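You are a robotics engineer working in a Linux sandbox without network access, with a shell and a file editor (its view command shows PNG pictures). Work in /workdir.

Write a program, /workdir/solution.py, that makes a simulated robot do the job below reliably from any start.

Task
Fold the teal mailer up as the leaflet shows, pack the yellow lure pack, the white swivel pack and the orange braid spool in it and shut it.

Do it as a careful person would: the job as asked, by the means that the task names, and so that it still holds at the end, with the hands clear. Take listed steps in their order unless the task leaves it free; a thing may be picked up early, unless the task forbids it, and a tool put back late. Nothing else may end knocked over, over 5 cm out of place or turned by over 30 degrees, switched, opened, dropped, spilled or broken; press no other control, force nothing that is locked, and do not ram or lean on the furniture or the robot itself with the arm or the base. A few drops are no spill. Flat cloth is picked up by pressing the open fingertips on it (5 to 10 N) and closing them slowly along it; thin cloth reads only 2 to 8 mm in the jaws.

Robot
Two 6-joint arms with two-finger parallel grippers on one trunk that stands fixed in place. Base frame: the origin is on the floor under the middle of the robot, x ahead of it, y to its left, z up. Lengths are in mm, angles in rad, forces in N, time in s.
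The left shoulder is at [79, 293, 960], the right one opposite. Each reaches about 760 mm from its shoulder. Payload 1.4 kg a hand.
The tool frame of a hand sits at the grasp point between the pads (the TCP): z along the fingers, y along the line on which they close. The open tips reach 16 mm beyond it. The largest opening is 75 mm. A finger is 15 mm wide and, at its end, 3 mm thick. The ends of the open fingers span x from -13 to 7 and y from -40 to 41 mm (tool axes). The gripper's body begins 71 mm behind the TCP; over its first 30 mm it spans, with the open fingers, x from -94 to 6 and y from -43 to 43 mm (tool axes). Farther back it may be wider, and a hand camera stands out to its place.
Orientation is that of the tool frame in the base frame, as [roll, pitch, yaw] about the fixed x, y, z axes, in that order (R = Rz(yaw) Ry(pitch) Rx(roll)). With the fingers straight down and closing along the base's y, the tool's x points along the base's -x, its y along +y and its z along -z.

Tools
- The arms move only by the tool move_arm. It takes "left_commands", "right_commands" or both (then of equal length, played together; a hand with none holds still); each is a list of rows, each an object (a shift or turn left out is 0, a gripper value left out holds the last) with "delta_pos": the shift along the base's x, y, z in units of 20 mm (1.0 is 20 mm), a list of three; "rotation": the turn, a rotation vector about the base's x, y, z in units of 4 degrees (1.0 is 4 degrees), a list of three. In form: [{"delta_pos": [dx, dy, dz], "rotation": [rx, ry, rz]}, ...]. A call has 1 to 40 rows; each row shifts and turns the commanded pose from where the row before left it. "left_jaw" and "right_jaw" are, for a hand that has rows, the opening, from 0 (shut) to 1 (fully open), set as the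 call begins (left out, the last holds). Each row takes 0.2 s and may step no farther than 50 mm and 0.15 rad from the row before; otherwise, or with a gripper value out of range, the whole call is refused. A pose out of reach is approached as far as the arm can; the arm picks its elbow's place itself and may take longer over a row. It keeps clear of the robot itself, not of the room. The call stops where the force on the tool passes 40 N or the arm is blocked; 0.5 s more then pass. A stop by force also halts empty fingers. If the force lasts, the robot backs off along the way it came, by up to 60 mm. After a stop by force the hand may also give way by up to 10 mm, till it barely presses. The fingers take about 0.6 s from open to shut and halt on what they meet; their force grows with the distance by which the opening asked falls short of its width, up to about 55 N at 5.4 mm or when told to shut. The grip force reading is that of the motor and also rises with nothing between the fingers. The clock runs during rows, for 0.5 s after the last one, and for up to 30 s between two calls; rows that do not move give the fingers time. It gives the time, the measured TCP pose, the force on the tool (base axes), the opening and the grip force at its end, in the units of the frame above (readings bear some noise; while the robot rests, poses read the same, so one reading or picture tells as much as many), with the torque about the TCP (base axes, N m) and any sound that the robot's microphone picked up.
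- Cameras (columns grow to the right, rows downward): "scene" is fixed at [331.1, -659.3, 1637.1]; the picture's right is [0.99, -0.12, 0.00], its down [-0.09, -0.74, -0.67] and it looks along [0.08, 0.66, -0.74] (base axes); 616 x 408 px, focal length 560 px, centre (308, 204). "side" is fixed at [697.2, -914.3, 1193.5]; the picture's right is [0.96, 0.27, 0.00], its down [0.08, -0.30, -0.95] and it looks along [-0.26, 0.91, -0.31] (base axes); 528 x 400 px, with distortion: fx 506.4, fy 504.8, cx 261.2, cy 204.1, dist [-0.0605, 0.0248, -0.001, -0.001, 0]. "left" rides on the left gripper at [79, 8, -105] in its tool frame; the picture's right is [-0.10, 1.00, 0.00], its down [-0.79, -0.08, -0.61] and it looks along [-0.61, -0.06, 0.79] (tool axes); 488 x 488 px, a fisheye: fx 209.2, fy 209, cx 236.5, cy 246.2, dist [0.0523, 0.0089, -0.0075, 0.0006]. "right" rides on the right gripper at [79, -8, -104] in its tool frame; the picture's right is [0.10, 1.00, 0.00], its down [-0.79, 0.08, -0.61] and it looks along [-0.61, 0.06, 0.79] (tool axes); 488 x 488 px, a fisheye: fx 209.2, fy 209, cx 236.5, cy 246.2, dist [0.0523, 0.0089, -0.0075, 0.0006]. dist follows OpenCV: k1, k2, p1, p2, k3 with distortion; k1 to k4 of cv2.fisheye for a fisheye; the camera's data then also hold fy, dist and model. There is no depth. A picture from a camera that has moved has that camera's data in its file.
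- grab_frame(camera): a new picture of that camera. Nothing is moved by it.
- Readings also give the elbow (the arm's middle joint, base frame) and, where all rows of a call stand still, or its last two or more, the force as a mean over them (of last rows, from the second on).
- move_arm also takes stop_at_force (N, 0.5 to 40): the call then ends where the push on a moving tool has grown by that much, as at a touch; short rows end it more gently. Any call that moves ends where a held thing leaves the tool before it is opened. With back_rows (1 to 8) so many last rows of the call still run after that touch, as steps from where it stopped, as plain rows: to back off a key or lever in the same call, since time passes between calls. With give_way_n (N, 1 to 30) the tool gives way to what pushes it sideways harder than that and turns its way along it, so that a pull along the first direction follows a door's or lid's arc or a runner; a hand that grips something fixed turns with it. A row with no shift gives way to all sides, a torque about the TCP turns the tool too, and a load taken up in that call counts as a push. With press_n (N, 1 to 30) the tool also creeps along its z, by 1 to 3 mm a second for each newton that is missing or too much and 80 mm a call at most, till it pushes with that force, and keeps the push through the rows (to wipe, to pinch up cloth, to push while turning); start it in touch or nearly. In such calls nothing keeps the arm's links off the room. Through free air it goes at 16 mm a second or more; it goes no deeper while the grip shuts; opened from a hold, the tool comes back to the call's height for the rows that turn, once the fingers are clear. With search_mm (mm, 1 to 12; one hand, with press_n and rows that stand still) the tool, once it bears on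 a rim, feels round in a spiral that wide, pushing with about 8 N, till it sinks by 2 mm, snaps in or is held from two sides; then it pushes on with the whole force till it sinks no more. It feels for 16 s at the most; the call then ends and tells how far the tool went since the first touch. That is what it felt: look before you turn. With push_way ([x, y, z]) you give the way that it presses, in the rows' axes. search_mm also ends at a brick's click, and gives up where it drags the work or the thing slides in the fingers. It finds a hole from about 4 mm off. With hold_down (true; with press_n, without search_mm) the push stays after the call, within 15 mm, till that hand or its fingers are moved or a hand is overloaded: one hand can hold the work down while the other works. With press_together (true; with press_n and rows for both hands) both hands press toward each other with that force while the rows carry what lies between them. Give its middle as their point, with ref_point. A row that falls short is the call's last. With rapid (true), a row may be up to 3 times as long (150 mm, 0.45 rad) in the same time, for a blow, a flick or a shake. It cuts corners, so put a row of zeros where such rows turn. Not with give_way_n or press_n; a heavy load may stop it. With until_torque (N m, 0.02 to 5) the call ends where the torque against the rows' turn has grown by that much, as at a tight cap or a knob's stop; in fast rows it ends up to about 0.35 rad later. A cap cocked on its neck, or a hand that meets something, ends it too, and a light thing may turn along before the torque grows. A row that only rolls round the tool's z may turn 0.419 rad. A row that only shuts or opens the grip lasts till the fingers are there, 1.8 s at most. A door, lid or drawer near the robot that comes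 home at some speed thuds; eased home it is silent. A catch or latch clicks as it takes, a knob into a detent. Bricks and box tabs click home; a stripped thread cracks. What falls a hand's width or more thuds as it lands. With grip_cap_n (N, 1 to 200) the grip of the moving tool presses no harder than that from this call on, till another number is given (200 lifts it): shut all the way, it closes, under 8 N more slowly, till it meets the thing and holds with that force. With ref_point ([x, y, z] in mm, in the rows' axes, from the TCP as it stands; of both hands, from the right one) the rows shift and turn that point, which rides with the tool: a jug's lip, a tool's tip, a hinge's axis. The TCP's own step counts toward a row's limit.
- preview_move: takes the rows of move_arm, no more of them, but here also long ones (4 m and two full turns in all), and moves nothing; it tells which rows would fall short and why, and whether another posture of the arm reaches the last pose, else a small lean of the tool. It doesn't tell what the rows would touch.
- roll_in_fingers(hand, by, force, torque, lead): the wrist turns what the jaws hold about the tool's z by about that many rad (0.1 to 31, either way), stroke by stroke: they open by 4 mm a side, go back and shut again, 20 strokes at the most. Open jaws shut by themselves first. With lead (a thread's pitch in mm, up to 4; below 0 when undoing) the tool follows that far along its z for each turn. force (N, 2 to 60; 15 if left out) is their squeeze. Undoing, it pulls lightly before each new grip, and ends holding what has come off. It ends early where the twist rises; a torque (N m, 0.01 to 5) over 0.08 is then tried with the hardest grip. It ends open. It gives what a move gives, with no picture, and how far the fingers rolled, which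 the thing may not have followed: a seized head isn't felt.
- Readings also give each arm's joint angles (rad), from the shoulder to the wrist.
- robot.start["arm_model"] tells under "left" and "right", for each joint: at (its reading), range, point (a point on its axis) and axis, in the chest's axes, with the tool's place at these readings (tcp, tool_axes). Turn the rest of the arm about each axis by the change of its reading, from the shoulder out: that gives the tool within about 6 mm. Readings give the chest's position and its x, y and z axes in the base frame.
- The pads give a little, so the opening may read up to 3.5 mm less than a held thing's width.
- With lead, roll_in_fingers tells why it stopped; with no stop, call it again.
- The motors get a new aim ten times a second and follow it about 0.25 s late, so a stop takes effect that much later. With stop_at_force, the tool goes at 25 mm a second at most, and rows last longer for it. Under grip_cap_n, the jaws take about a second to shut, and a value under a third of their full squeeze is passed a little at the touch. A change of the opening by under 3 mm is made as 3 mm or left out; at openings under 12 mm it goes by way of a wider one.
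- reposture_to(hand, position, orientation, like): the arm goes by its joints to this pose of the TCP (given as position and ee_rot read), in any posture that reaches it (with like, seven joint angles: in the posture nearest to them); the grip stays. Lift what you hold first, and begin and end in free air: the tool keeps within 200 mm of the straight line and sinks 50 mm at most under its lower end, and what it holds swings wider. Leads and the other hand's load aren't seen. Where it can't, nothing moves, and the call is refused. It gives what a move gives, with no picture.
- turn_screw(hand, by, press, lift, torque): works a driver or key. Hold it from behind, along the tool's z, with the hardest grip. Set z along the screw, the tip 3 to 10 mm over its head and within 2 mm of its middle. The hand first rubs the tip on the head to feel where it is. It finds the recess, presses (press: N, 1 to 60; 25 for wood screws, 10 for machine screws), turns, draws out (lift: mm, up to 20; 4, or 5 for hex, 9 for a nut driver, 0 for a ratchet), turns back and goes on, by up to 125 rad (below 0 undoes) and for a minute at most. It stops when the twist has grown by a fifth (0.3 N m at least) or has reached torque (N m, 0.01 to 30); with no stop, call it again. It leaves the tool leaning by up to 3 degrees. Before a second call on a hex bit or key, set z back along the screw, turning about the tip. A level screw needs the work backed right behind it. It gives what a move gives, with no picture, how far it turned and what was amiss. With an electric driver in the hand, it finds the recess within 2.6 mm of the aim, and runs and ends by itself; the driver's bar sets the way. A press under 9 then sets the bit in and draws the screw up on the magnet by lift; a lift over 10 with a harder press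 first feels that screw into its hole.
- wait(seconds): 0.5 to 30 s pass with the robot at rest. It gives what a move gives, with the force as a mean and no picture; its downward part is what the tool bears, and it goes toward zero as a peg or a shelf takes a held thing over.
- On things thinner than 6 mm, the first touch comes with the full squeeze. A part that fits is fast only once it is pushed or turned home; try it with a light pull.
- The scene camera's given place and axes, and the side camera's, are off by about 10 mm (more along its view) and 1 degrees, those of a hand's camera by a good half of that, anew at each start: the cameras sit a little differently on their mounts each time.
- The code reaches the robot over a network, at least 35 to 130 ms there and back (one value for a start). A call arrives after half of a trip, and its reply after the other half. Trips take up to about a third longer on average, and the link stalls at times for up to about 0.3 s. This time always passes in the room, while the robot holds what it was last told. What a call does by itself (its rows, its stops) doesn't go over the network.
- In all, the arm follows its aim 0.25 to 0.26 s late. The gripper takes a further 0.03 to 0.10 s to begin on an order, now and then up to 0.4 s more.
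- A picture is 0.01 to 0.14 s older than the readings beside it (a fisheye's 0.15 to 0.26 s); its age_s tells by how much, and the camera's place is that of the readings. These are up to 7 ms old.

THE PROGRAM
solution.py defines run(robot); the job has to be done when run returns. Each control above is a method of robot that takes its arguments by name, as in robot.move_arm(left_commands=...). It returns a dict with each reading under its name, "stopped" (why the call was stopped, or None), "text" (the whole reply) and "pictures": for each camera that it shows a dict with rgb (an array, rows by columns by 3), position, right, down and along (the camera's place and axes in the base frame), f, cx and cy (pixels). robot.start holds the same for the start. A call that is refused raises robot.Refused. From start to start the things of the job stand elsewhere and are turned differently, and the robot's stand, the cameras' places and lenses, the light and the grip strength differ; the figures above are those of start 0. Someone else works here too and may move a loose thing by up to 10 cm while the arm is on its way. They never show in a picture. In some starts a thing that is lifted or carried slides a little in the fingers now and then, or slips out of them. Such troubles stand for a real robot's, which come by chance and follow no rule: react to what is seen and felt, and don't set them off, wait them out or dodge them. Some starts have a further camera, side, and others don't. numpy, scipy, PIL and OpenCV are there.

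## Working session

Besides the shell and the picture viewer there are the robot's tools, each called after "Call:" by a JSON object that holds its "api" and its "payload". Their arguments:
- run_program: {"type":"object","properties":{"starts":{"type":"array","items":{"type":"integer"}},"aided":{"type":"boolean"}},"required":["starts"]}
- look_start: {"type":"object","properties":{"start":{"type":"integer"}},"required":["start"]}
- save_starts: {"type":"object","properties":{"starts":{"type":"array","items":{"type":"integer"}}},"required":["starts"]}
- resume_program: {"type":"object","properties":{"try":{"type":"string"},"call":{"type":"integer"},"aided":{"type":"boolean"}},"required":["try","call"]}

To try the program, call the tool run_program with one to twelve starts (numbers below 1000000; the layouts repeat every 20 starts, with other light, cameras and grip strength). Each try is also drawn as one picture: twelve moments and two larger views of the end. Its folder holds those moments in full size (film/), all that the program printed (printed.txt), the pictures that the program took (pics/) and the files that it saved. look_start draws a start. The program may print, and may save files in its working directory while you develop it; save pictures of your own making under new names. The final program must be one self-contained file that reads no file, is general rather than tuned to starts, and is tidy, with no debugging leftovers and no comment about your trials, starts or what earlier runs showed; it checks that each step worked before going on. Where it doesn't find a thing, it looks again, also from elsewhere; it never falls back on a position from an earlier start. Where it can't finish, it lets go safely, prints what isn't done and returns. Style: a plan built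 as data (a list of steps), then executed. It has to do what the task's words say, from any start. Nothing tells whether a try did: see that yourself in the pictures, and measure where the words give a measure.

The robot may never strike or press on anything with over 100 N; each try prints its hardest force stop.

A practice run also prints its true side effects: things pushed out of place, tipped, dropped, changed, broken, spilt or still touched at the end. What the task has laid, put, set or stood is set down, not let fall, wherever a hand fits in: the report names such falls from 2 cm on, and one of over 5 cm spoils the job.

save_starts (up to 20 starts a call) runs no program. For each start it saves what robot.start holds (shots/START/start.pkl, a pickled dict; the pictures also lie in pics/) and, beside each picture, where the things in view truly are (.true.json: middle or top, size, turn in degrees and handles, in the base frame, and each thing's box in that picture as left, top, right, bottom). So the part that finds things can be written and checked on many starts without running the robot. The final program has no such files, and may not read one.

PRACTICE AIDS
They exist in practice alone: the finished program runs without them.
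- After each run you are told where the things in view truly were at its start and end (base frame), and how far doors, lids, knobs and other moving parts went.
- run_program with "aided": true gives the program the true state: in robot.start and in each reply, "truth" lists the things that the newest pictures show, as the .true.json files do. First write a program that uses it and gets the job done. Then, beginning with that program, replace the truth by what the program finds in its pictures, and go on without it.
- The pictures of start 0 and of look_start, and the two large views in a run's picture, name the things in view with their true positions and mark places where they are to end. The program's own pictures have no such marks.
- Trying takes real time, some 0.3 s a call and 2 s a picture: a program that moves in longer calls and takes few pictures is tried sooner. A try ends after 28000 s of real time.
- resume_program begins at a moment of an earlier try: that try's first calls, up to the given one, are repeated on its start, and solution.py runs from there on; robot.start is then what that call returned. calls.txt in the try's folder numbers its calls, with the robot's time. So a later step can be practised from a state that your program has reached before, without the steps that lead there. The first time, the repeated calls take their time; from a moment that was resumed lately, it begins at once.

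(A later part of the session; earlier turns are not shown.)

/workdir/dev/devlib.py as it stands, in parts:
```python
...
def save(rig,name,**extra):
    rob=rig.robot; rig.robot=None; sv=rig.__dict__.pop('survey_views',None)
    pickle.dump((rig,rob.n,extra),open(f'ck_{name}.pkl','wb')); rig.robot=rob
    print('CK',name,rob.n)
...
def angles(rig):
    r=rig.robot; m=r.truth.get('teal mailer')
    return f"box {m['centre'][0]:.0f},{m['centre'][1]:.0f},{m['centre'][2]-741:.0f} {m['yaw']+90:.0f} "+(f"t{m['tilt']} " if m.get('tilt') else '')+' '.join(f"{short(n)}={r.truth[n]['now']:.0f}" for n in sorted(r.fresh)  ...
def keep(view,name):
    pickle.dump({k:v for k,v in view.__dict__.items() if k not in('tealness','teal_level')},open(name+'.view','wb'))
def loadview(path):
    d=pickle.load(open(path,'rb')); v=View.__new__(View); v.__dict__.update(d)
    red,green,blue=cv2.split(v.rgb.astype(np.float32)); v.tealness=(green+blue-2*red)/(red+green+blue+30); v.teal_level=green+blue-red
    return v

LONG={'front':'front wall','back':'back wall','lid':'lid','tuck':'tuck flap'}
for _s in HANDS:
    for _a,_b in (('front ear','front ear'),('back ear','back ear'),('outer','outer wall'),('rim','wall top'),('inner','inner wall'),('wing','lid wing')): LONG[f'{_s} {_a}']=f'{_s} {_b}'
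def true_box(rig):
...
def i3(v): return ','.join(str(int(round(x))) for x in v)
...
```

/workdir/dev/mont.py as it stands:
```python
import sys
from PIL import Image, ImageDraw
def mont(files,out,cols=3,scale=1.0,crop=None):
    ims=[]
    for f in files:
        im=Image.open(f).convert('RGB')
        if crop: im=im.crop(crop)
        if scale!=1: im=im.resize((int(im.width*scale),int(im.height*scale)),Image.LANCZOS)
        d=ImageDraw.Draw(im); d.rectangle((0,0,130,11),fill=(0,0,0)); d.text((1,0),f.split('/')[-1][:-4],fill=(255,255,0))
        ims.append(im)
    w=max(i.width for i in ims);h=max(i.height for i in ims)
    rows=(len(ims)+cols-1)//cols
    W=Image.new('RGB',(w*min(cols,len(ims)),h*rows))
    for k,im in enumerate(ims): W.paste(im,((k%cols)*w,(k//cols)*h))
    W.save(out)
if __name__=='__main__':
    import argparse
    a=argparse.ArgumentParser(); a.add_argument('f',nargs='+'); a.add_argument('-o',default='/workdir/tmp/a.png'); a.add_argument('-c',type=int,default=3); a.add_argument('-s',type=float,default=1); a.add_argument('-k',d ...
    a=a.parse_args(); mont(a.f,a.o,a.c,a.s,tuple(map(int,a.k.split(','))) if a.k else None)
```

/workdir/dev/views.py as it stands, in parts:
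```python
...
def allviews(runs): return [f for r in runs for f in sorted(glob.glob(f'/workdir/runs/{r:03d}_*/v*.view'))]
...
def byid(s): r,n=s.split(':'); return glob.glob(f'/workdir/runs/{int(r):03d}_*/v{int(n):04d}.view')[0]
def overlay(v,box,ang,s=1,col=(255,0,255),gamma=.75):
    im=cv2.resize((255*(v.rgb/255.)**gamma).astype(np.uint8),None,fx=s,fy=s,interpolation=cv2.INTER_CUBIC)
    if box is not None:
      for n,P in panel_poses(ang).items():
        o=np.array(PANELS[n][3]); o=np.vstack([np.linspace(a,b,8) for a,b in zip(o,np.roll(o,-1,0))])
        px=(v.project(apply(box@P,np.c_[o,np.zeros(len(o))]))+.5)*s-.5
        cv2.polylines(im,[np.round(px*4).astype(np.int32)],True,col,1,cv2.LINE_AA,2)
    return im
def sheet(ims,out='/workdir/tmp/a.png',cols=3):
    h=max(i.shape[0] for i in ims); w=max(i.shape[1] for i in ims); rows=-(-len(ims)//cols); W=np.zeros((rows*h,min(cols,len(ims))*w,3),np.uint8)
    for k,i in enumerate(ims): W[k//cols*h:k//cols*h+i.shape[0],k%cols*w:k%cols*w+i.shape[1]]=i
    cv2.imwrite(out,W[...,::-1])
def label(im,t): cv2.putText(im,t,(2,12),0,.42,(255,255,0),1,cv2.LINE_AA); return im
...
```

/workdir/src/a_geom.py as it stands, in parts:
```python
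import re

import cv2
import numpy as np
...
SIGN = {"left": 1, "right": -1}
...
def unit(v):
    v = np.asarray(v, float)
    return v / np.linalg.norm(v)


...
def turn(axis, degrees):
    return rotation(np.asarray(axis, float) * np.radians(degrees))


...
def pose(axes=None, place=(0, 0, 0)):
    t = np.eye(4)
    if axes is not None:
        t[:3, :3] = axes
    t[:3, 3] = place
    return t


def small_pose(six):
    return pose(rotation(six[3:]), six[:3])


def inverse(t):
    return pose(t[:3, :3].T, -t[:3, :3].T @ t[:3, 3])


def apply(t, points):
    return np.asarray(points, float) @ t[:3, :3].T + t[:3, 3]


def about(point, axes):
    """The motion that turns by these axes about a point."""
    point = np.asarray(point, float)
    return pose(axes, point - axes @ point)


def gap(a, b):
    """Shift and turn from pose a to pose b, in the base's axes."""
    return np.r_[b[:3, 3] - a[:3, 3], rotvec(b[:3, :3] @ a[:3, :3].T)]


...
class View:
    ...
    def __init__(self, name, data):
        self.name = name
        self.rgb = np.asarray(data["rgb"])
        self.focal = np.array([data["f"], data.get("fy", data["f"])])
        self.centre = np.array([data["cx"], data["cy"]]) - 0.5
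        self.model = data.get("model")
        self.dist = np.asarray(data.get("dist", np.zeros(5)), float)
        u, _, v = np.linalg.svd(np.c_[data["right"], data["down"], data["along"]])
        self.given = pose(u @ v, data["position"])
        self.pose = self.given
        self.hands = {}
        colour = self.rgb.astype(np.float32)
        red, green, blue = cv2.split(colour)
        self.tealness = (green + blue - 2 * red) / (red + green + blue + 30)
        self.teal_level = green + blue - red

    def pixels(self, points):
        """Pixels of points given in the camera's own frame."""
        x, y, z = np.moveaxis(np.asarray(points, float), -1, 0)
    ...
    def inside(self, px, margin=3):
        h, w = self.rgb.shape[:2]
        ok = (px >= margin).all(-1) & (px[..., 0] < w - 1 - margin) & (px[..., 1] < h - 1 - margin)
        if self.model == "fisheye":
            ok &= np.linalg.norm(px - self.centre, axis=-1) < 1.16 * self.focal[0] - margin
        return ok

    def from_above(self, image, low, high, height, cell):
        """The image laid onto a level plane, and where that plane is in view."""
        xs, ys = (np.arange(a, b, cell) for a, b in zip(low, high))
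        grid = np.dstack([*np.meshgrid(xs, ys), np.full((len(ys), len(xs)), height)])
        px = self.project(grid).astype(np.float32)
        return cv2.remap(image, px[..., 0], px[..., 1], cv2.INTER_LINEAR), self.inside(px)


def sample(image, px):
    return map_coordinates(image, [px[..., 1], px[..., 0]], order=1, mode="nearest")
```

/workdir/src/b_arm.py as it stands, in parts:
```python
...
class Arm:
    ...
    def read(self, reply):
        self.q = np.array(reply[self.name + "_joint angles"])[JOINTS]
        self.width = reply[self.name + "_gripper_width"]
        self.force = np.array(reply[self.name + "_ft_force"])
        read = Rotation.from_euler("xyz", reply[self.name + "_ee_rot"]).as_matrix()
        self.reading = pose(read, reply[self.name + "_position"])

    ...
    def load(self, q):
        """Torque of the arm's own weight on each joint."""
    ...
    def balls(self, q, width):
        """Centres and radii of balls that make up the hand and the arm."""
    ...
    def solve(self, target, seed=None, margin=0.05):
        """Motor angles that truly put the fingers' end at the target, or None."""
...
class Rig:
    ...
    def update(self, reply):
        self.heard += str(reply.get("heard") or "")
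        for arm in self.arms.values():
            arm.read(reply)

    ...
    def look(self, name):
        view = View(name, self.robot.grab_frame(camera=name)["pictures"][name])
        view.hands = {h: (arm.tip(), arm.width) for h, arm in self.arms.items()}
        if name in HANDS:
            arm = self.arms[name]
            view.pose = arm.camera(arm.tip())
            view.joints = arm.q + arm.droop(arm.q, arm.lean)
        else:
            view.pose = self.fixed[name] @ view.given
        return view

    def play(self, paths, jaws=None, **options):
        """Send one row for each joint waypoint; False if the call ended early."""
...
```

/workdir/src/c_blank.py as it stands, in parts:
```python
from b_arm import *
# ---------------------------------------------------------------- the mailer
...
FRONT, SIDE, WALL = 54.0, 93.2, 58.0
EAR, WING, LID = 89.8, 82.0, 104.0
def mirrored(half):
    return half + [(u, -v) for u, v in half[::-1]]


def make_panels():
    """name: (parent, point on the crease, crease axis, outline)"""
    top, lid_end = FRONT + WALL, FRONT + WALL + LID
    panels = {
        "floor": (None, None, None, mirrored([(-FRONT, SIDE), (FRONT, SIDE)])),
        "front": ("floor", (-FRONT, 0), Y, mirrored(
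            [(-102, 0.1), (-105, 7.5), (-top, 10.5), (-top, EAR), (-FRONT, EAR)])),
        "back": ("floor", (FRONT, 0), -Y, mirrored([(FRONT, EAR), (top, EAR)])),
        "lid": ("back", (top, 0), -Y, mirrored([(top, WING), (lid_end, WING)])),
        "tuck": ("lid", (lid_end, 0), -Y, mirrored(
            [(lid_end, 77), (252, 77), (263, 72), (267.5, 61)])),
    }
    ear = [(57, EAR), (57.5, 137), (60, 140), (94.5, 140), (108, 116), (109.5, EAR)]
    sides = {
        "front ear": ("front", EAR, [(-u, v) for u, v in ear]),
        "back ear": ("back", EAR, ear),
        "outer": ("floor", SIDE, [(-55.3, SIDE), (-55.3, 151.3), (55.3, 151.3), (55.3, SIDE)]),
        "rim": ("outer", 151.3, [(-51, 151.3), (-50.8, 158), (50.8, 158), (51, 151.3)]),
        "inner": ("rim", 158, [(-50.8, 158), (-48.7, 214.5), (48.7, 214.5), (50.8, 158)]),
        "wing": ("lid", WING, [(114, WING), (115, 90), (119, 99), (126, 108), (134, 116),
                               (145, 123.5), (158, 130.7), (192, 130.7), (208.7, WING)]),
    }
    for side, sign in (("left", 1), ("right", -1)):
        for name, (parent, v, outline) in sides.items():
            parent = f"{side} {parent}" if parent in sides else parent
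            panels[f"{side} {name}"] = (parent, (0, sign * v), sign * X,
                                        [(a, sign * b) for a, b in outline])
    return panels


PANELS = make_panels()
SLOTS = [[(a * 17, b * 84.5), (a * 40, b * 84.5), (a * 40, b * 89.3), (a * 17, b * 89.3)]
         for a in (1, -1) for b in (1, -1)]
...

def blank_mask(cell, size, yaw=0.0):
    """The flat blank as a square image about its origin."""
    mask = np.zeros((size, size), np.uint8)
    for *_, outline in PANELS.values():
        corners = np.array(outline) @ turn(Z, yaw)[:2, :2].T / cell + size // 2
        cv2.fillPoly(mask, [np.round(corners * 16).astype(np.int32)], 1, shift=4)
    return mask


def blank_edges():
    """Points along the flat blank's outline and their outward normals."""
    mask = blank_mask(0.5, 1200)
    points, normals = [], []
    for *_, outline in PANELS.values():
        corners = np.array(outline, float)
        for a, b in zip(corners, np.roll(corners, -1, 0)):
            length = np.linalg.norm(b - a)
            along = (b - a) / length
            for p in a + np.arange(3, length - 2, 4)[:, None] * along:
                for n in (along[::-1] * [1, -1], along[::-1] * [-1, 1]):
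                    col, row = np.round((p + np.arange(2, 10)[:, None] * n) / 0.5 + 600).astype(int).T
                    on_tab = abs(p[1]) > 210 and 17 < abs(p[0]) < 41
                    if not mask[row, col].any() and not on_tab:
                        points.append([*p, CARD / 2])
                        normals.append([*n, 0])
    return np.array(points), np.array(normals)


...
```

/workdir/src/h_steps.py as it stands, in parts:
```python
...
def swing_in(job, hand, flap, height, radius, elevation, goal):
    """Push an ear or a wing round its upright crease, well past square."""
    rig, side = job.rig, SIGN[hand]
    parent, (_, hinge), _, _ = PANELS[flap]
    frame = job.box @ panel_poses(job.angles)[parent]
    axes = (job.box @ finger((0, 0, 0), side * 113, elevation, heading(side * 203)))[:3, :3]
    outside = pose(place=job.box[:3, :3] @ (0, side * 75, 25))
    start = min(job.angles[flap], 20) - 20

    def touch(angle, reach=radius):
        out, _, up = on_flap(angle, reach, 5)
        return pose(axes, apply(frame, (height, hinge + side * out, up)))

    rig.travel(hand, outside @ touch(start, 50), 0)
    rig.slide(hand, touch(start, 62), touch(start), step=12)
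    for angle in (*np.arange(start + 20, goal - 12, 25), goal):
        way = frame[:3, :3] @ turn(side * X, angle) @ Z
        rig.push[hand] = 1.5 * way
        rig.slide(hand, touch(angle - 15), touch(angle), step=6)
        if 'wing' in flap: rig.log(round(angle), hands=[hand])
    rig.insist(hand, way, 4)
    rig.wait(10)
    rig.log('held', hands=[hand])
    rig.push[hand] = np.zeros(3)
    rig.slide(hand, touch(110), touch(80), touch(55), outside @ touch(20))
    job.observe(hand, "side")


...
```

View /workdir/tmp/a.png

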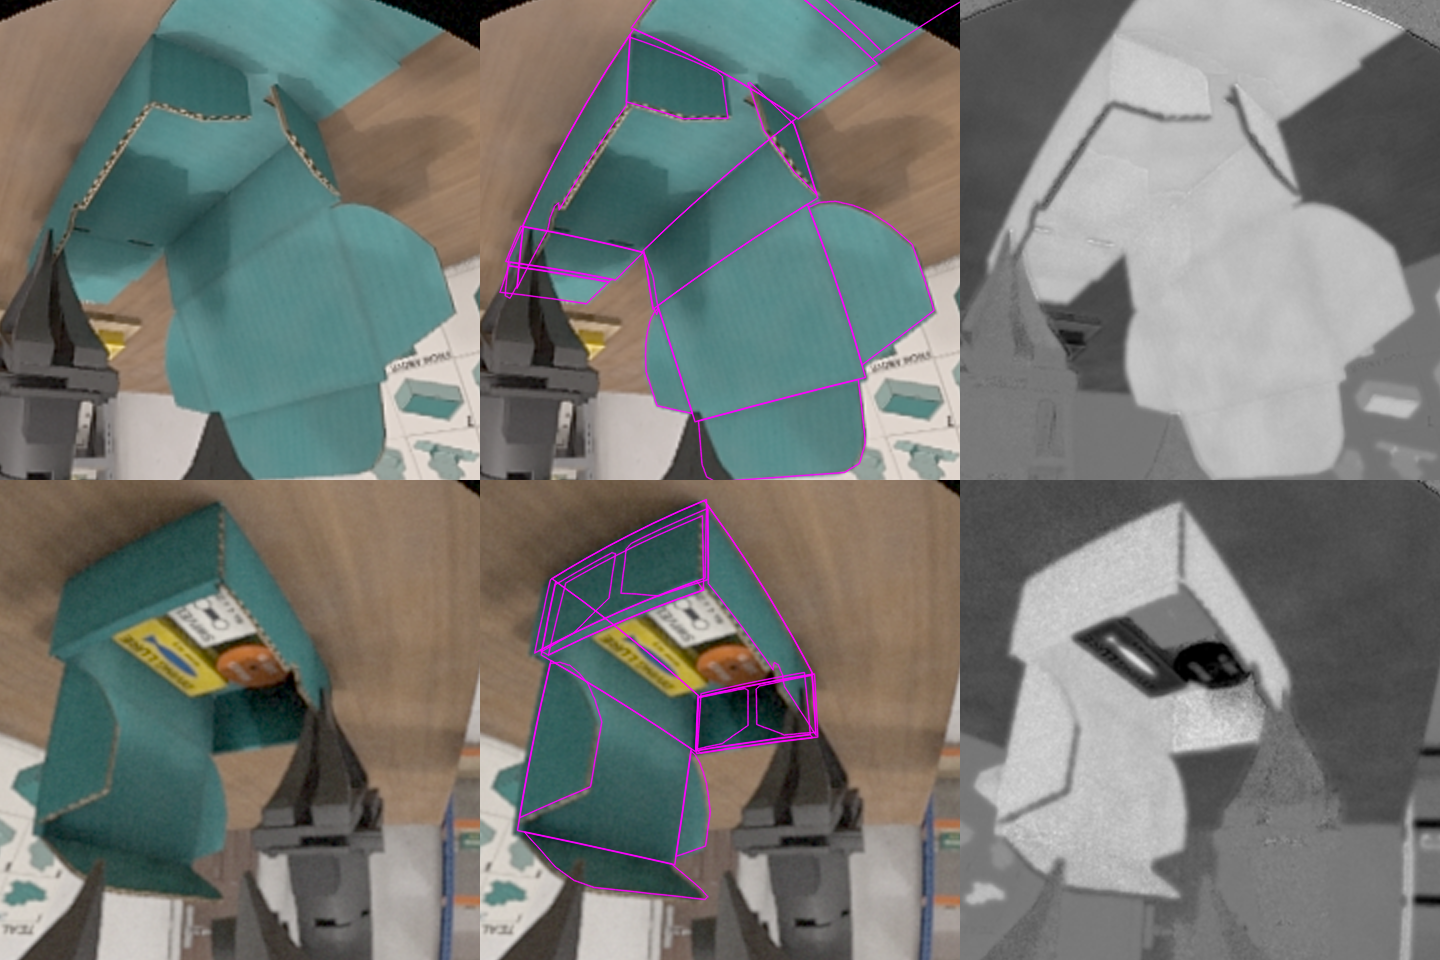

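```bash
cd /workdir; cat > src/c_shape.py <<'E'
from b_arm import *
# ---------------------------------------------------------------- fitting shapes to pictures

Slab = namedtuple("Slab", "outline parent hinge axis heights", defaults=(None, None, None, (-1.45, 1.45)))
Fit = namedtuple("Fit", "pose angles share count doubt")


class Shape:
    """Convex slabs of one colour, hinged to each other; cut sides may be of another colour."""

    def __init__(self, slabs, cut_sides, spacing=5.0):
        self.slabs, self.names = slabs, list(slabs)
        most = max(len(s.outline) for s in slabs.values()) + 2
        self.planes = np.tile([0, 0, 1, 1e5], (len(slabs), most, 1))
        self.coloured = np.ones((len(slabs), most), bool)
        self.moves = np.eye(len(slabs), dtype=bool)        # [slab, hinge]: the hinge moves the slab
        points, ways, owners = [], [], []
        for k, slab in enumerate(slabs.values()):
            if slab.parent:
                self.moves[k] |= self.moves[self.names.index(slab.parent)]
            corners = np.array(slab.outline, float)
            self.planes[k, :2] = (0, 0, -1, -slab.heights[0]), (0, 0, 1, slab.heights[1])
            for i, (a, b) in enumerate(zip(corners, np.roll(corners, -1, 0)), 2):
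                along = unit(b - a)
                out = along[::-1] * [1, -1]
                out *= np.sign(out @ (a - corners.mean(0)))
                self.planes[k, i] = *out, 0, out @ a
                self.coloured[k, i] = not cut_sides or any(
                    cv2.pointPolygonTest(np.float32(s.outline), tuple((a + b + out) / 2), False) > 0
                    for s in slabs.values())
                count = max(round(np.linalg.norm(b - a) / spacing), 1)
                for p in a + (b - a) * (np.arange(count)[:, None] + 0.5) / count:
                    points += [(*p, z) for z in slab.heights]
                    ways += [(*along, 0)] * 2
                    owners += [k] * 2
        self.points, self.ways, self.owners = np.array(points), np.array(ways), np.array(owners)

    def frames(self, angles):
        """Where each slab lies in the shape's frame, given the hinges' angles in degrees."""
        frames = {}
        for name, slab in self.slabs.items():
            frames[name] = np.eye(4) if slab.parent is None else frames[slab.parent] @ about(
                (*slab.hinge, 0), turn(slab.axis, angles.get(name, 0.0)))
        return frames

    def blocks(self, place, angles):
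        """The slabs as blocks: frame, least and greatest corner."""
        return [(place @ frame, (*np.min(s.outline, 0), s.heights[0]), (*np.max(s.outline, 0), s.heights[1]))
                for s, frame in zip(self.slabs.values(), self.frames(angles).values())]

    def cast(self, frames, rays):
        """For rays from the frames' origin: how far they get, and whether they meet the colour."""
        normals = np.einsum("kij,kmj->mki", frames[:, :3, :3], self.planes[..., :3])
        offsets = np.float32(self.planes[..., 3].T + (normals * frames[:, :3, 3]).sum(-1))[..., None]
        slopes = np.float32(normals) @ np.float32(rays.T) + np.float32(1e-9)
        enter = np.where(slopes < 0, offsets / slopes, -np.inf)
        near, far = enter.max(0), np.where(slopes > 0, offsets / slopes, np.inf).min(0)
        near[(near > far) | (near < 0)] = np.inf
        first, each = near.argmin(0), np.arange(len(rays))
        return near[first, each], np.isfinite(near[first, each]) & self.coloured[first, enter[:, first, each].argmax(0)]

    def borders(self, view, place, angles, among=None):
        """Edge points where the colour ends as seen in the view: their numbers and outward ways."""
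        frames = inverse(view.pose) @ place @ np.array(list(self.frames(angles).values()))
        index = np.nonzero(np.ones(len(self.owners)) if among is None else among[self.owners])[0]
        points = self.placed(frames, index)
        across = np.cross(points, np.einsum("nij,nj->ni", frames[self.owners[index], :3, :3], self.ways[index]))
        across *= (np.linalg.norm(points, axis=1) / (np.linalg.norm(across, axis=1) + 1e-9) / view.focal[0])[:, None]
        keep = np.nonzero(view.clear(view.pixels(points)))[0]
        (a, here), (b, there) = (self.cast(frames, points[keep] + s * across[keep]) for s in (-0.2, 0.2))
        across[keep[there]] *= -1
        keep = keep[(here != there) & (np.minimum(a, b) > 0.985)]
        here, there = (self.cast(frames, points[keep] + s * across[keep])[1] for s in (-1.3, 1.3))
        keep = keep[here & ~there]
        return index[keep], across[keep]

    def placed(self, frames, index):
        own = frames[self.owners[index]]
        return np.einsum("nij,nj->ni", own[:, :3, :3], self.points[index]) + own[:, :3, 3]

    def drops(self, view, image, place, angles, reach, among=None):
        """For each border point: how the colour drops along a short line across the border."""
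        index, outward = self.borders(view, place, angles, among)
        points = self.placed(inverse(view.pose) @ place @ np.array(list(self.frames(angles).values())), index)
        px = view.pixels(points)
        normal = view.pixels(points + outward) - px
        normal = (normal / np.linalg.norm(normal, axis=1, keepdims=True))[:, None]
        shifts = np.linspace(-reach, reach, 2 * int(min(2 * reach, max(reach, 8))) + 1)
        line = px[:, None] + normal * shifts[:, None]
        drop = (sample(image, line - 1.2 * normal) - sample(image, line + 1.2 * normal)) * view.clear(line)
        return index, px, normal[:, 0], shifts, drop

    def support(self, view, image, place, angles, reach, among=None):
        """How many border points the picture bears out, less those that it does not."""
        *_, shifts, drop = self.drops(view, image, place, angles, reach, among)
        found = np.clip(drop / 0.5, 0, 1) * (1 - 0.4 * (shifts / reach) ** 2)
        return (found.max(1) - 0.4).sum()

    def fit(self, view, image, place, angles, spread, slack, reaches=(12, 6, 3, 2), among=None):
        """Move the shape, by about `spread` (mm and rad, own axes), and its hinges, by about
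        `slack` (degrees), onto the borders that the picture shows."""
        hinges = [self.names.index(name) for name in slack]
        prior = np.r_[spread, list(slack.values())]
        x = np.zeros(len(prior))

        def state(x):
            return place @ small_pose(x[:6]), {**angles, **{n: angles[n] + d for n, d in zip(slack, x[6:])}}

        def pixels(x, index):
            here, turned = state(x)
            return view.pixels(self.placed(inverse(view.pose) @ here @ np.array(list(self.frames(turned).values())), index))

        for reach in reaches:
            index, px, normal, shifts, drop = self.drops(view, image, *state(x), reach, among)
            best = (np.minimum(drop, 0.6) * (1 - 0.5 * np.abs(shifts) / reach) + 0.1 * drop).argmax(1)
            peak = np.maximum(drop - 0.5 * drop[np.arange(len(best)), best][:, None], 0)
            peak *= np.abs(shifts - shifts[best][:, None]) < 2.6
            ok = drop[np.arange(len(best)), best] > 0.25
            index, normal = index[ok], normal[ok]
            misses = (peak[ok] * shifts).sum(1) / peak[ok].sum(1)
            slopes = np.array([((pixels(x + 1e-3 * e * prior, index) - px[ok]) * normal).sum(1) / 1e-3
                               for e in np.eye(len(x))]).T
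            step, scale = np.zeros(len(x)), max(0.7, reach / 5)
            for widen in (4, 3, 2, 1.5, 1, 1, 1):
                weights = 1 / (1 + ((misses - slopes @ step) / (scale * widen)) ** 2) ** 1.5 / (2.5 * scale) ** 2
                known = (slopes.T * weights) @ slopes + np.eye(len(x))
                step = np.linalg.solve(known, slopes.T @ (weights * misses) - x / prior)
            x = x + step * prior
        good = (np.abs(misses - slopes @ step) < 1.5).sum()
        doubt = prior * np.sqrt(np.diag(np.linalg.inv(known)))
        return Fit(*state(x), good / max(len(ok), 1), good, dict(zip([*range(6), *slack], doubt)))

    def scan(self, view, image, place, angles, name, choices, among):
        """The support for each angle that one hinge might have."""
        among = among & self.moves[:, self.names.index(name)]
        return np.array([self.support(view, image, place, {**angles, name: a}, 3, among) for a in choices])
E
python - <<'E'
s=open('src/a_geom.py').read()
s=s.replace("import re\n","import re\nfrom collections import namedtuple\n")
s=s.replace('''        self.teal_level = green + blue - red
''','''        self.teal_level = green + blue - red
        self.teal = np.clip((self.tealness - 0.08) / 0.27, 0, 1)
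        self.free = self.inside(np.dstack(np.indices(self.rgb.shape[:2])[::-1]))
''')
s=s.replace('''    def from_above(''','''    def clear(self, px):
        """Whether pixels lie in the picture and are not hidden by the robot."""
        px = np.clip(np.round(px), 0, len(self.free) - 1).astype(int)
        return self.free[px[..., 1], px[..., 0]]

    def hide(self, centres, radii):
        """Note the pixels that these balls cover."""
        local = apply(inverse(self.pose), centres)
        far = np.linalg.norm(local, axis=1)
        covered = np.zeros(self.free.shape, np.uint8)
        for i in np.nonzero((far > radii + 30) & (local[:, 2] > 0))[0]:
            size = 1.1 * self.focal[0] * np.arcsin(radii[i] / far[i]) + 4
            cv2.circle(covered, np.round(self.pixels(local[i])).astype(int), int(size), 1, -1)
        self.free &= covered == 0

    def from_above(''')
open('src/a_geom.py','w').write(s)

s=open('src/c_blank.py').read()
s=s.replace("from b_arm import *","from c_shape import *")
a=s.index("def make_panels"); b=s.index("def blank_mask")
s=s[:a]+'''def make_panels():
    lid_start, lid_end = FRONT + WALL, FRONT + WALL + LID
    panels = {
        "floor": Slab(mirrored([(-FRONT, SIDE), (FRONT, SIDE)])),
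        "front": Slab(mirrored([(-lid_start, EAR), (-FRONT, EAR)]), "floor", (-FRONT, 0), Y),
        "back": Slab(mirrored([(FRONT, EAR), (lid_start, EAR)]), "floor", (FRONT, 0), -Y),
        "lid": Slab(mirrored([(lid_start, WING), (lid_end, WING)]), "back", (lid_start, 0), -Y),
        "tuck": Slab(mirrored([(lid_end, 77), (252, 77), (263, 72), (267.5, 61)]), "lid", (lid_end, 0), -Y),
    }
    ear = [(57, EAR), (57.5, 137), (60, 140), (94.5, 140), (108, 116), (109.5, EAR)]
    sides = {
        "front ear": ("front", EAR, [(-u, v) for u, v in ear]),
        "back ear": ("back", EAR, ear),
        "outer": ("floor", SIDE, [(-55.3, SIDE), (-55.3, 151.3), (55.3, 151.3), (55.3, SIDE)]),
        "rim": ("outer", 151.3, [(-51, 151.3), (-50.8, 158), (50.8, 158), (51, 151.3)]),
        "inner": ("rim", 158, [(-50.8, 158), (-48.7, 214.5), (48.7, 214.5), (50.8, 158)]),
        "wing": ("lid", WING, [(114, WING), (115, 90), (119, 99), (126, 108), (134, 116),
                               (145, 123.7), (158, 130.7), (192, 130.7), (208.7, WING)]),
    }
    for side, sign in SIGN.items():
        for name, (parent, v, outline) in sides.items():
            parent = f"{side} {parent}" if parent in sides else parent
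            panels[f"{side} {name}"] = Slab([(a, sign * b) for a, b in outline], parent, (0, sign * v), sign * X)
    return panels


PANELS = make_panels()
MAILER = Shape(PANELS, cut_sides=True)
panel_poses, mailer_blocks = MAILER.frames, MAILER.blocks


'''+s[b:]
s=s.replace("for *_, outline in PANELS.values():","for outline, *_ in PANELS.values():")
s=s.replace("                    if not mask[row, col].any() and not on_tab:","                    on_notch = p[0] < -110 and abs(p[1]) < 13\n                    if not (mask[row, col].any() or on_tab or on_notch):")
open('src/c_blank.py','w').write(s)
s=open('src/h_steps.py').read()
s=s.replace("parent, (_, hinge), _, _ = PANELS[flap]","parent, hinge = PANELS[flap].parent, PANELS[flap].hinge[1]")
open('src/h_steps.py','w').write(s)
s=open('src/b_arm.py').read()
s=s.replace('''            view.pose = self.fixed[name] @ view.given
''','''            view.pose = self.fixed[name] @ view.given
        for arm in self.arms.values():
            view.hide(*arm.balls(arm.q, arm.width))
''')
open('src/b_arm.py','w').write(s)
s=open('dev/devlib.py').read()
s=s.replace("if k not in('tealness','teal_level')}","if k not in('tealness','teal_level','teal')}")
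s=s.replace("v.teal_level=green+blue-red\n","""v.teal_level=green+blue-red
    v.teal=np.clip((v.tealness-.08)/.27,0,1)
    if 'free' not in d:
        v.free=v.inside(np.dstack(np.indices(v.rgb.shape[:2])[::-1])); arms=pickle.load(open(os.path.dirname(path)+'/arms.pkl','rb'))
        for h,(q,w) in v.truth['arms'].items(): v.hide(*arms[h].balls(q,w))
""")
open('dev/devlib.py','w').write(s)
E
sed -i 's/PANELS\[n\]\[3\]/PANELS[n][0]/' dev/*.py
cat > tmp/v2.py <<'E'
import sys,time; sys.path.insert(0,'/workdir/dev')
from views import *
def show(v,shape,image,place,angles,s=1.5):
    im=overlay(v,None,None,s); m=cv2.resize(v.free.astype(np.uint8),None,fx=s,fy=s)==0; im[m]=im[m]//2+np.uint8([60,0,60])
    idx,px,n,sh,drop=shape.drops(v,image,place,angles,1.5)
    for p,d in zip(px,drop.max(1)): cv2.circle(im,np.round(((p+.5)*s-.5)*4).astype(int),5,(255,255,0) if d>.25 else (255,0,0),-1,cv2.LINE_AA,2)
    return im
if __name__=='__main__':
  ims=[]
  for a in sys.argv[1:]:
    v=loadview(byid(a)); t=v.truth; t0=time.time()
    f=MAILER.fit(v,v.teal,t['box'],t['angles'],[8,8,2,.01,.01,.05],{n:4 for n in t['angles']})
    print(a,round(time.time()-t0,2),i3(gap(t['box'],f.pose)[:3]),np.degrees(gap(t['box'],f.pose)[3:]),round(f.share,2),f.count,{n:round(f.angles[n]-t['angles'][n]) for n in f.angles if abs(f.angles[n]-t['angles'][n])>1.5})
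    ims.append(label(np.ascontiguousarray(show(v,MAILER,v.teal,f.pose,f.angles)[:480,30:700]),a))
  sheet(ims,cols=2)
E
python tmp/v2.py 48:283 48:342 55:709 60:800
```

```text
48:283 0.05 0,3,-1 [-0.2  0.2  0.8] 0.82 299 {'front': -3, 'left back ear': -3, 'left outer': -2, 'right outer': -2}
48:342 0.05 3,-1,-1 [ 0.3 -0.1  0. ] 0.91 317 {'front': -2, 'back': -2, 'lid': 2, 'left front ear': -3, 'left outer': -2, 'right outer': -3}
55:709 0.05 5,2,0 [-0.  -0.2 -0.7] 0.82 221 {'front': -3, 'left outer': 5}
60:800 0.05 -2,-5,-2 [ 0.1 -0.  -0. ] 0.71 121 {'front': -2}
```

View /workdir/tmp/a.png

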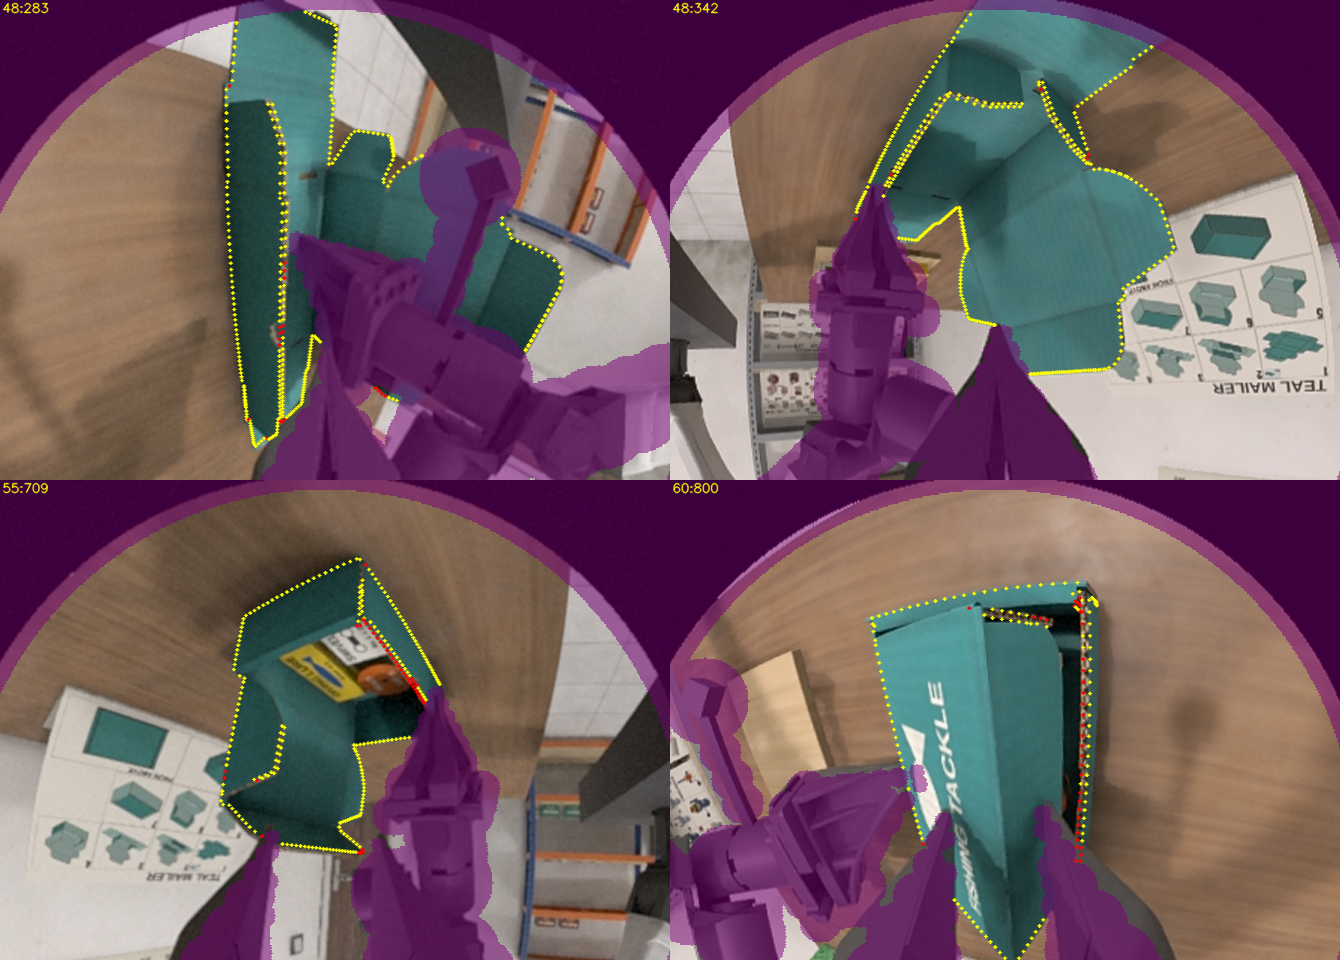

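```bash
cd /workdir; cat > tmp/v3.py <<'E'
import sys,time; sys.path.insert(0,'/workdir/dev')
from views import *
from collections import defaultdict
err=defaultdict(list); P=defaultdict(list)
for fn in allviews(map(int,sys.argv[1:])):
    v=loadview(fn); t=v.truth
    f=MAILER.fit(v,v.teal,t['box'],t['angles'],[8,8,3,.015,.015,.05],{n:4 for n in t['angles']})
    if f.count<60: continue
    g=gap(t['box'],f.pose); P[v.name+fn.split('start')[1][0]].append([*g[:3],*np.degrees(g[3:]),f.share*10])
    for n in f.angles:
        if f.doubt[n]<1.5 and LONG[n] in t['fresh']: err[n.split(' ',1)[-1] if ' ' in n else n,int(t['angles'][n]>45)].append(f.angles[n]-t['angles'][n])
for k,e in sorted(err.items()): print(k,len(e),np.median(e).round(1),np.std(e).round(1),np.abs(e).max().round(1))
for k,p in P.items(): print(k,len(p),np.mean(p,0),np.std(p,0),np.abs(p).max(0))
E
python tmp/v3.py 44 48 50 52 55 58 60 61
```

```text
('back', 1) 34 -1.3 1.0 2.1
('back ear', 0) 2 -1.3 0.1 1.3
('back ear', 1) 1 -0.3 0.0 0.3
('front', 0) 2 -2.1 0.0 2.1
('front', 1) 57 -0.9 1.5 3.1
('front ear', 0) 10 -0.0 0.6 1.4
('lid', 0) 9 0.0 1.3 2.5
('lid', 1) 2 -0.0 0.4 0.5
('outer', 0) 8 -2.2 0.6 3.0
('outer', 1) 33 0.6 1.0 2.5
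('tuck', 1) 6 0.9 0.4 1.3
('wing', 0) 1 -0.9 0.0 0.9
('wing', 1) 4 -0.3 0.8 1.6
left8 36 [ 0.3 -2.7 -1.   0.1  0.   0.3  8.9] [3.1 2.3 1.4 0.2 0.4 0.5 0.6] [6.  7.5 3.5 0.6 0.8 1.2 9.8]
right8 43 [ 1.1  1.8  0.1 -0.1 -0.3  0.2  8.8] [1.8 2.6 1.4 0.2 0.4 0.5 0.8] [ 5.1  7.   3.5  0.8  0.9  1.3 10. ]
left3 17 [-3.8  7.1 -2.4  0.   0.5  1.   8.8] [2.1 1.4 0.7 0.2 0.2 0.4 0.4] [6.9 8.6 3.9 0.5 0.7 1.6 9.7]
right3 5 [-1.2  7.6 -1.1 -0.3 -0.1  0.7  8.4] [0.8 1.1 0.9 0.2 0.3 0.4 1.3] [2.4 9.2 1.9 0.5 0.5 1.2 9.2]
```

```bash
cd /workdir; cat > tmp/v4.py <<'E'
import sys,time; sys.path.insert(0,'/workdir/dev')
from views import *
P0=dict(FRONT=54,SIDE=93.2,FH=112,BH=112,LE=216,TL=267.5,TW=77,OUT=151.3,RIM=158,INN=214.5,EAR=89.8,WING=82,WO=130.7,EO=140,ET=109.5,EB=57,OW=55.3,IW=48.7,h=1.45,hz=0,bias=0)
def build(p):
    globals().update({'_'+k:v for k,v in p.items()}); H=(-_h-_hz,_h-_hz); S=lambda *a: Slab(*a)._replace(heights=H)
    P={"floor":S(mirrored([(-_FRONT,_SIDE),(_FRONT,_SIDE)])),"front":S(mirrored([(-_FH,_EAR),(-_FRONT,_EAR)]),"floor",(-_FRONT,0),Y),
     "back":S(mirrored([(_FRONT,_EAR),(_BH,_EAR)]),"floor",(_FRONT,0),-Y),"lid":S(mirrored([(_BH,_WING),(_LE,_WING)]),"back",(_BH,0),-Y),
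     "tuck":S(mirrored([(_LE,_TW),(_TL-15.5,_TW),(_TL-4.5,_TW-5),(_TL,_TW-16)]),"lid",(_LE,0),-Y)}
    ear=[(_EB,_EAR),(_EB+.5,_EO-3),(_EB+3,_EO),(_ET-15,_EO),(_ET-1.5,116),(_ET,_EAR)]
    sides={"front ear":("front",_EAR,[(-u,v) for u,v in ear]),"back ear":("back",_EAR,ear),"outer":("floor",_SIDE,[(-_OW,_SIDE),(-_OW,_OUT),(_OW,_OUT),(_OW,_SIDE)]),
     "rim":("outer",_OUT,[(-51,_OUT),(-50.8,_RIM),(50.8,_RIM),(51,_OUT)]),"inner":("rim",_RIM,[(-50.8,_RIM),(-_IW,_INN),(_IW,_INN),(50.8,_RIM)]),
     "wing":("lid",_WING,[(114,_WING),(115,90),(119,99),(126,108),(134,116),(145,123.7),(158,_WO),(192,_WO),(208.7,_WING)])}
    for side,sign in SIGN.items():
        for name,(parent,v,o) in sides.items():
            P[f"{side} {name}"]=S([(a,sign*b) for a,b in o],f"{side} {parent}" if parent in sides else parent,(0,sign*v),sign*X)
    return Shape(P,True,5.013)
V=[loadview(f) for f in allviews((44,48,50,55,60,61))][::2]
for v in V: del v.rgb,v.tealness,v.teal_level
p=dict(P0); keys=list(p)
for it in range(3):
    M=build(p); D=[build({**p,k:p[k]+.002}) for k in keys]; assert all(len(d.points)==len(M.points) for d in D)
    H=np.eye(len(keys))/4; g=-np.array([p[k]-P0[k] for k in keys])/4; rms=[]
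    for v in V:
        t=v.truth; sl={n:(.4 if LONG[n] in t['fresh'] else 3) for n in t['angles']}; sp=[8,8,3,.015,.015,.05]
        f=M.fit(v,v.teal,t['box'],t['angles'],sp,sl)
        if f.count<80: continue
        idx,px,n,sh,drop=M.drops(v,v.teal,f.pose,f.angles,3); ok=drop.max(1)>.4; pk=np.maximum(drop-.5*drop.max(1,keepdims=True),0)[ok]
        idx,px,n=idx[ok],px[ok],n[ok]; r=(pk*sh).sum(1)/pk.sum(1)-p['bias']
        def pix(S,pl,an): return ((v.pixels(S.placed(inverse(v.pose)@pl@np.array(list(S.frames(an).values())),idx))-px)*n).sum(1)
        A=np.array([pix(d,f.pose,f.angles)/.002 for d in D]).T; A[:,-1]=1
        B=np.array([pix(M,f.pose@small_pose(e*sp*1e-3),f.angles)*1e3 for e in np.eye(6)]+[pix(M,f.pose,{**f.angles,k:f.angles[k]+1e-3*s})*1e3 for k,s in sl.items()]).T
        x=np.r_[np.zeros(6),[(f.angles[k]-t['angles'][k])/s for k,s in sl.items()]]
        w=1/(1+(r/.8)**2)/1.5**2; BB=np.linalg.inv((B.T*w)@B+np.eye(B.shape[1])); AB=(A.T*w)@B
        H+=(A.T*w)@A-AB@BB@AB.T; g+=A.T@(w*r)-AB@BB@(B.T@(w*r)-x); rms.append(np.median(np.abs(r)))
    d=np.linalg.solve(H,g); p={k:p[k]+x for k,x in zip(keys,d)}; print(np.mean(rms).round(3))
print({k:(round(float(p[k]),2),round(float(s),2)) for k,s in zip(keys,np.sqrt(np.diag(np.linalg.inv(H))))})
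E
python tmp/v4.py
```

```text
0.349
0.802
0.971
{'FRONT': (53.6, 0.16), 'SIDE': (92.81, 0.33), 'FH': (111.76, 0.22), 'BH': (111.83, 0.47), 'LE': (215.99, 0.36), 'TL': (266.76, 0.25), 'TW': (77.12, 0.2), 'OUT': (151.09, 0.42), 'RIM': (157.1, 0.72), 'INN': (213.82, 0.42), 'EAR': (89.98, 0.24), 'WING': (82.86, 0.29), 'WO': (131.0, 0.23), 'EO': (139.27, 0.23), 'ET': (109.03, 0.19), 'EB': (56.88, 0.21), 'OW': (55.31, 0.13), 'IW': (48.65, 0.26), 'h': (1.4, 0.06), 'hz': (-0.02, 0.14), 'bias': (-1.12, 0.05)}
```

```bash
cd /workdir/dev; K=20,0,468,300 python views.py 52:534 52:550 52:553 52:572 52:595 52:598 52:631 52:634 52:654; cd ..; python dev/mont.py shots/{1,5,9,12}/pics/000_right.png -c 4 -s 0.69 -o tmp/b.png; python - <<'E'
from PIL import Image
a=Image.open('/workdir/tmp/a.png'); b=Image.open('/workdir/tmp/b.png'); w=Image.new('RGB',(a.width,a.height+b.height)); w.paste(a,(0,0)); w.paste(b,(0,a.height)); w.save('/workdir/tmp/a.png')
E
```

```text
(no output)
```

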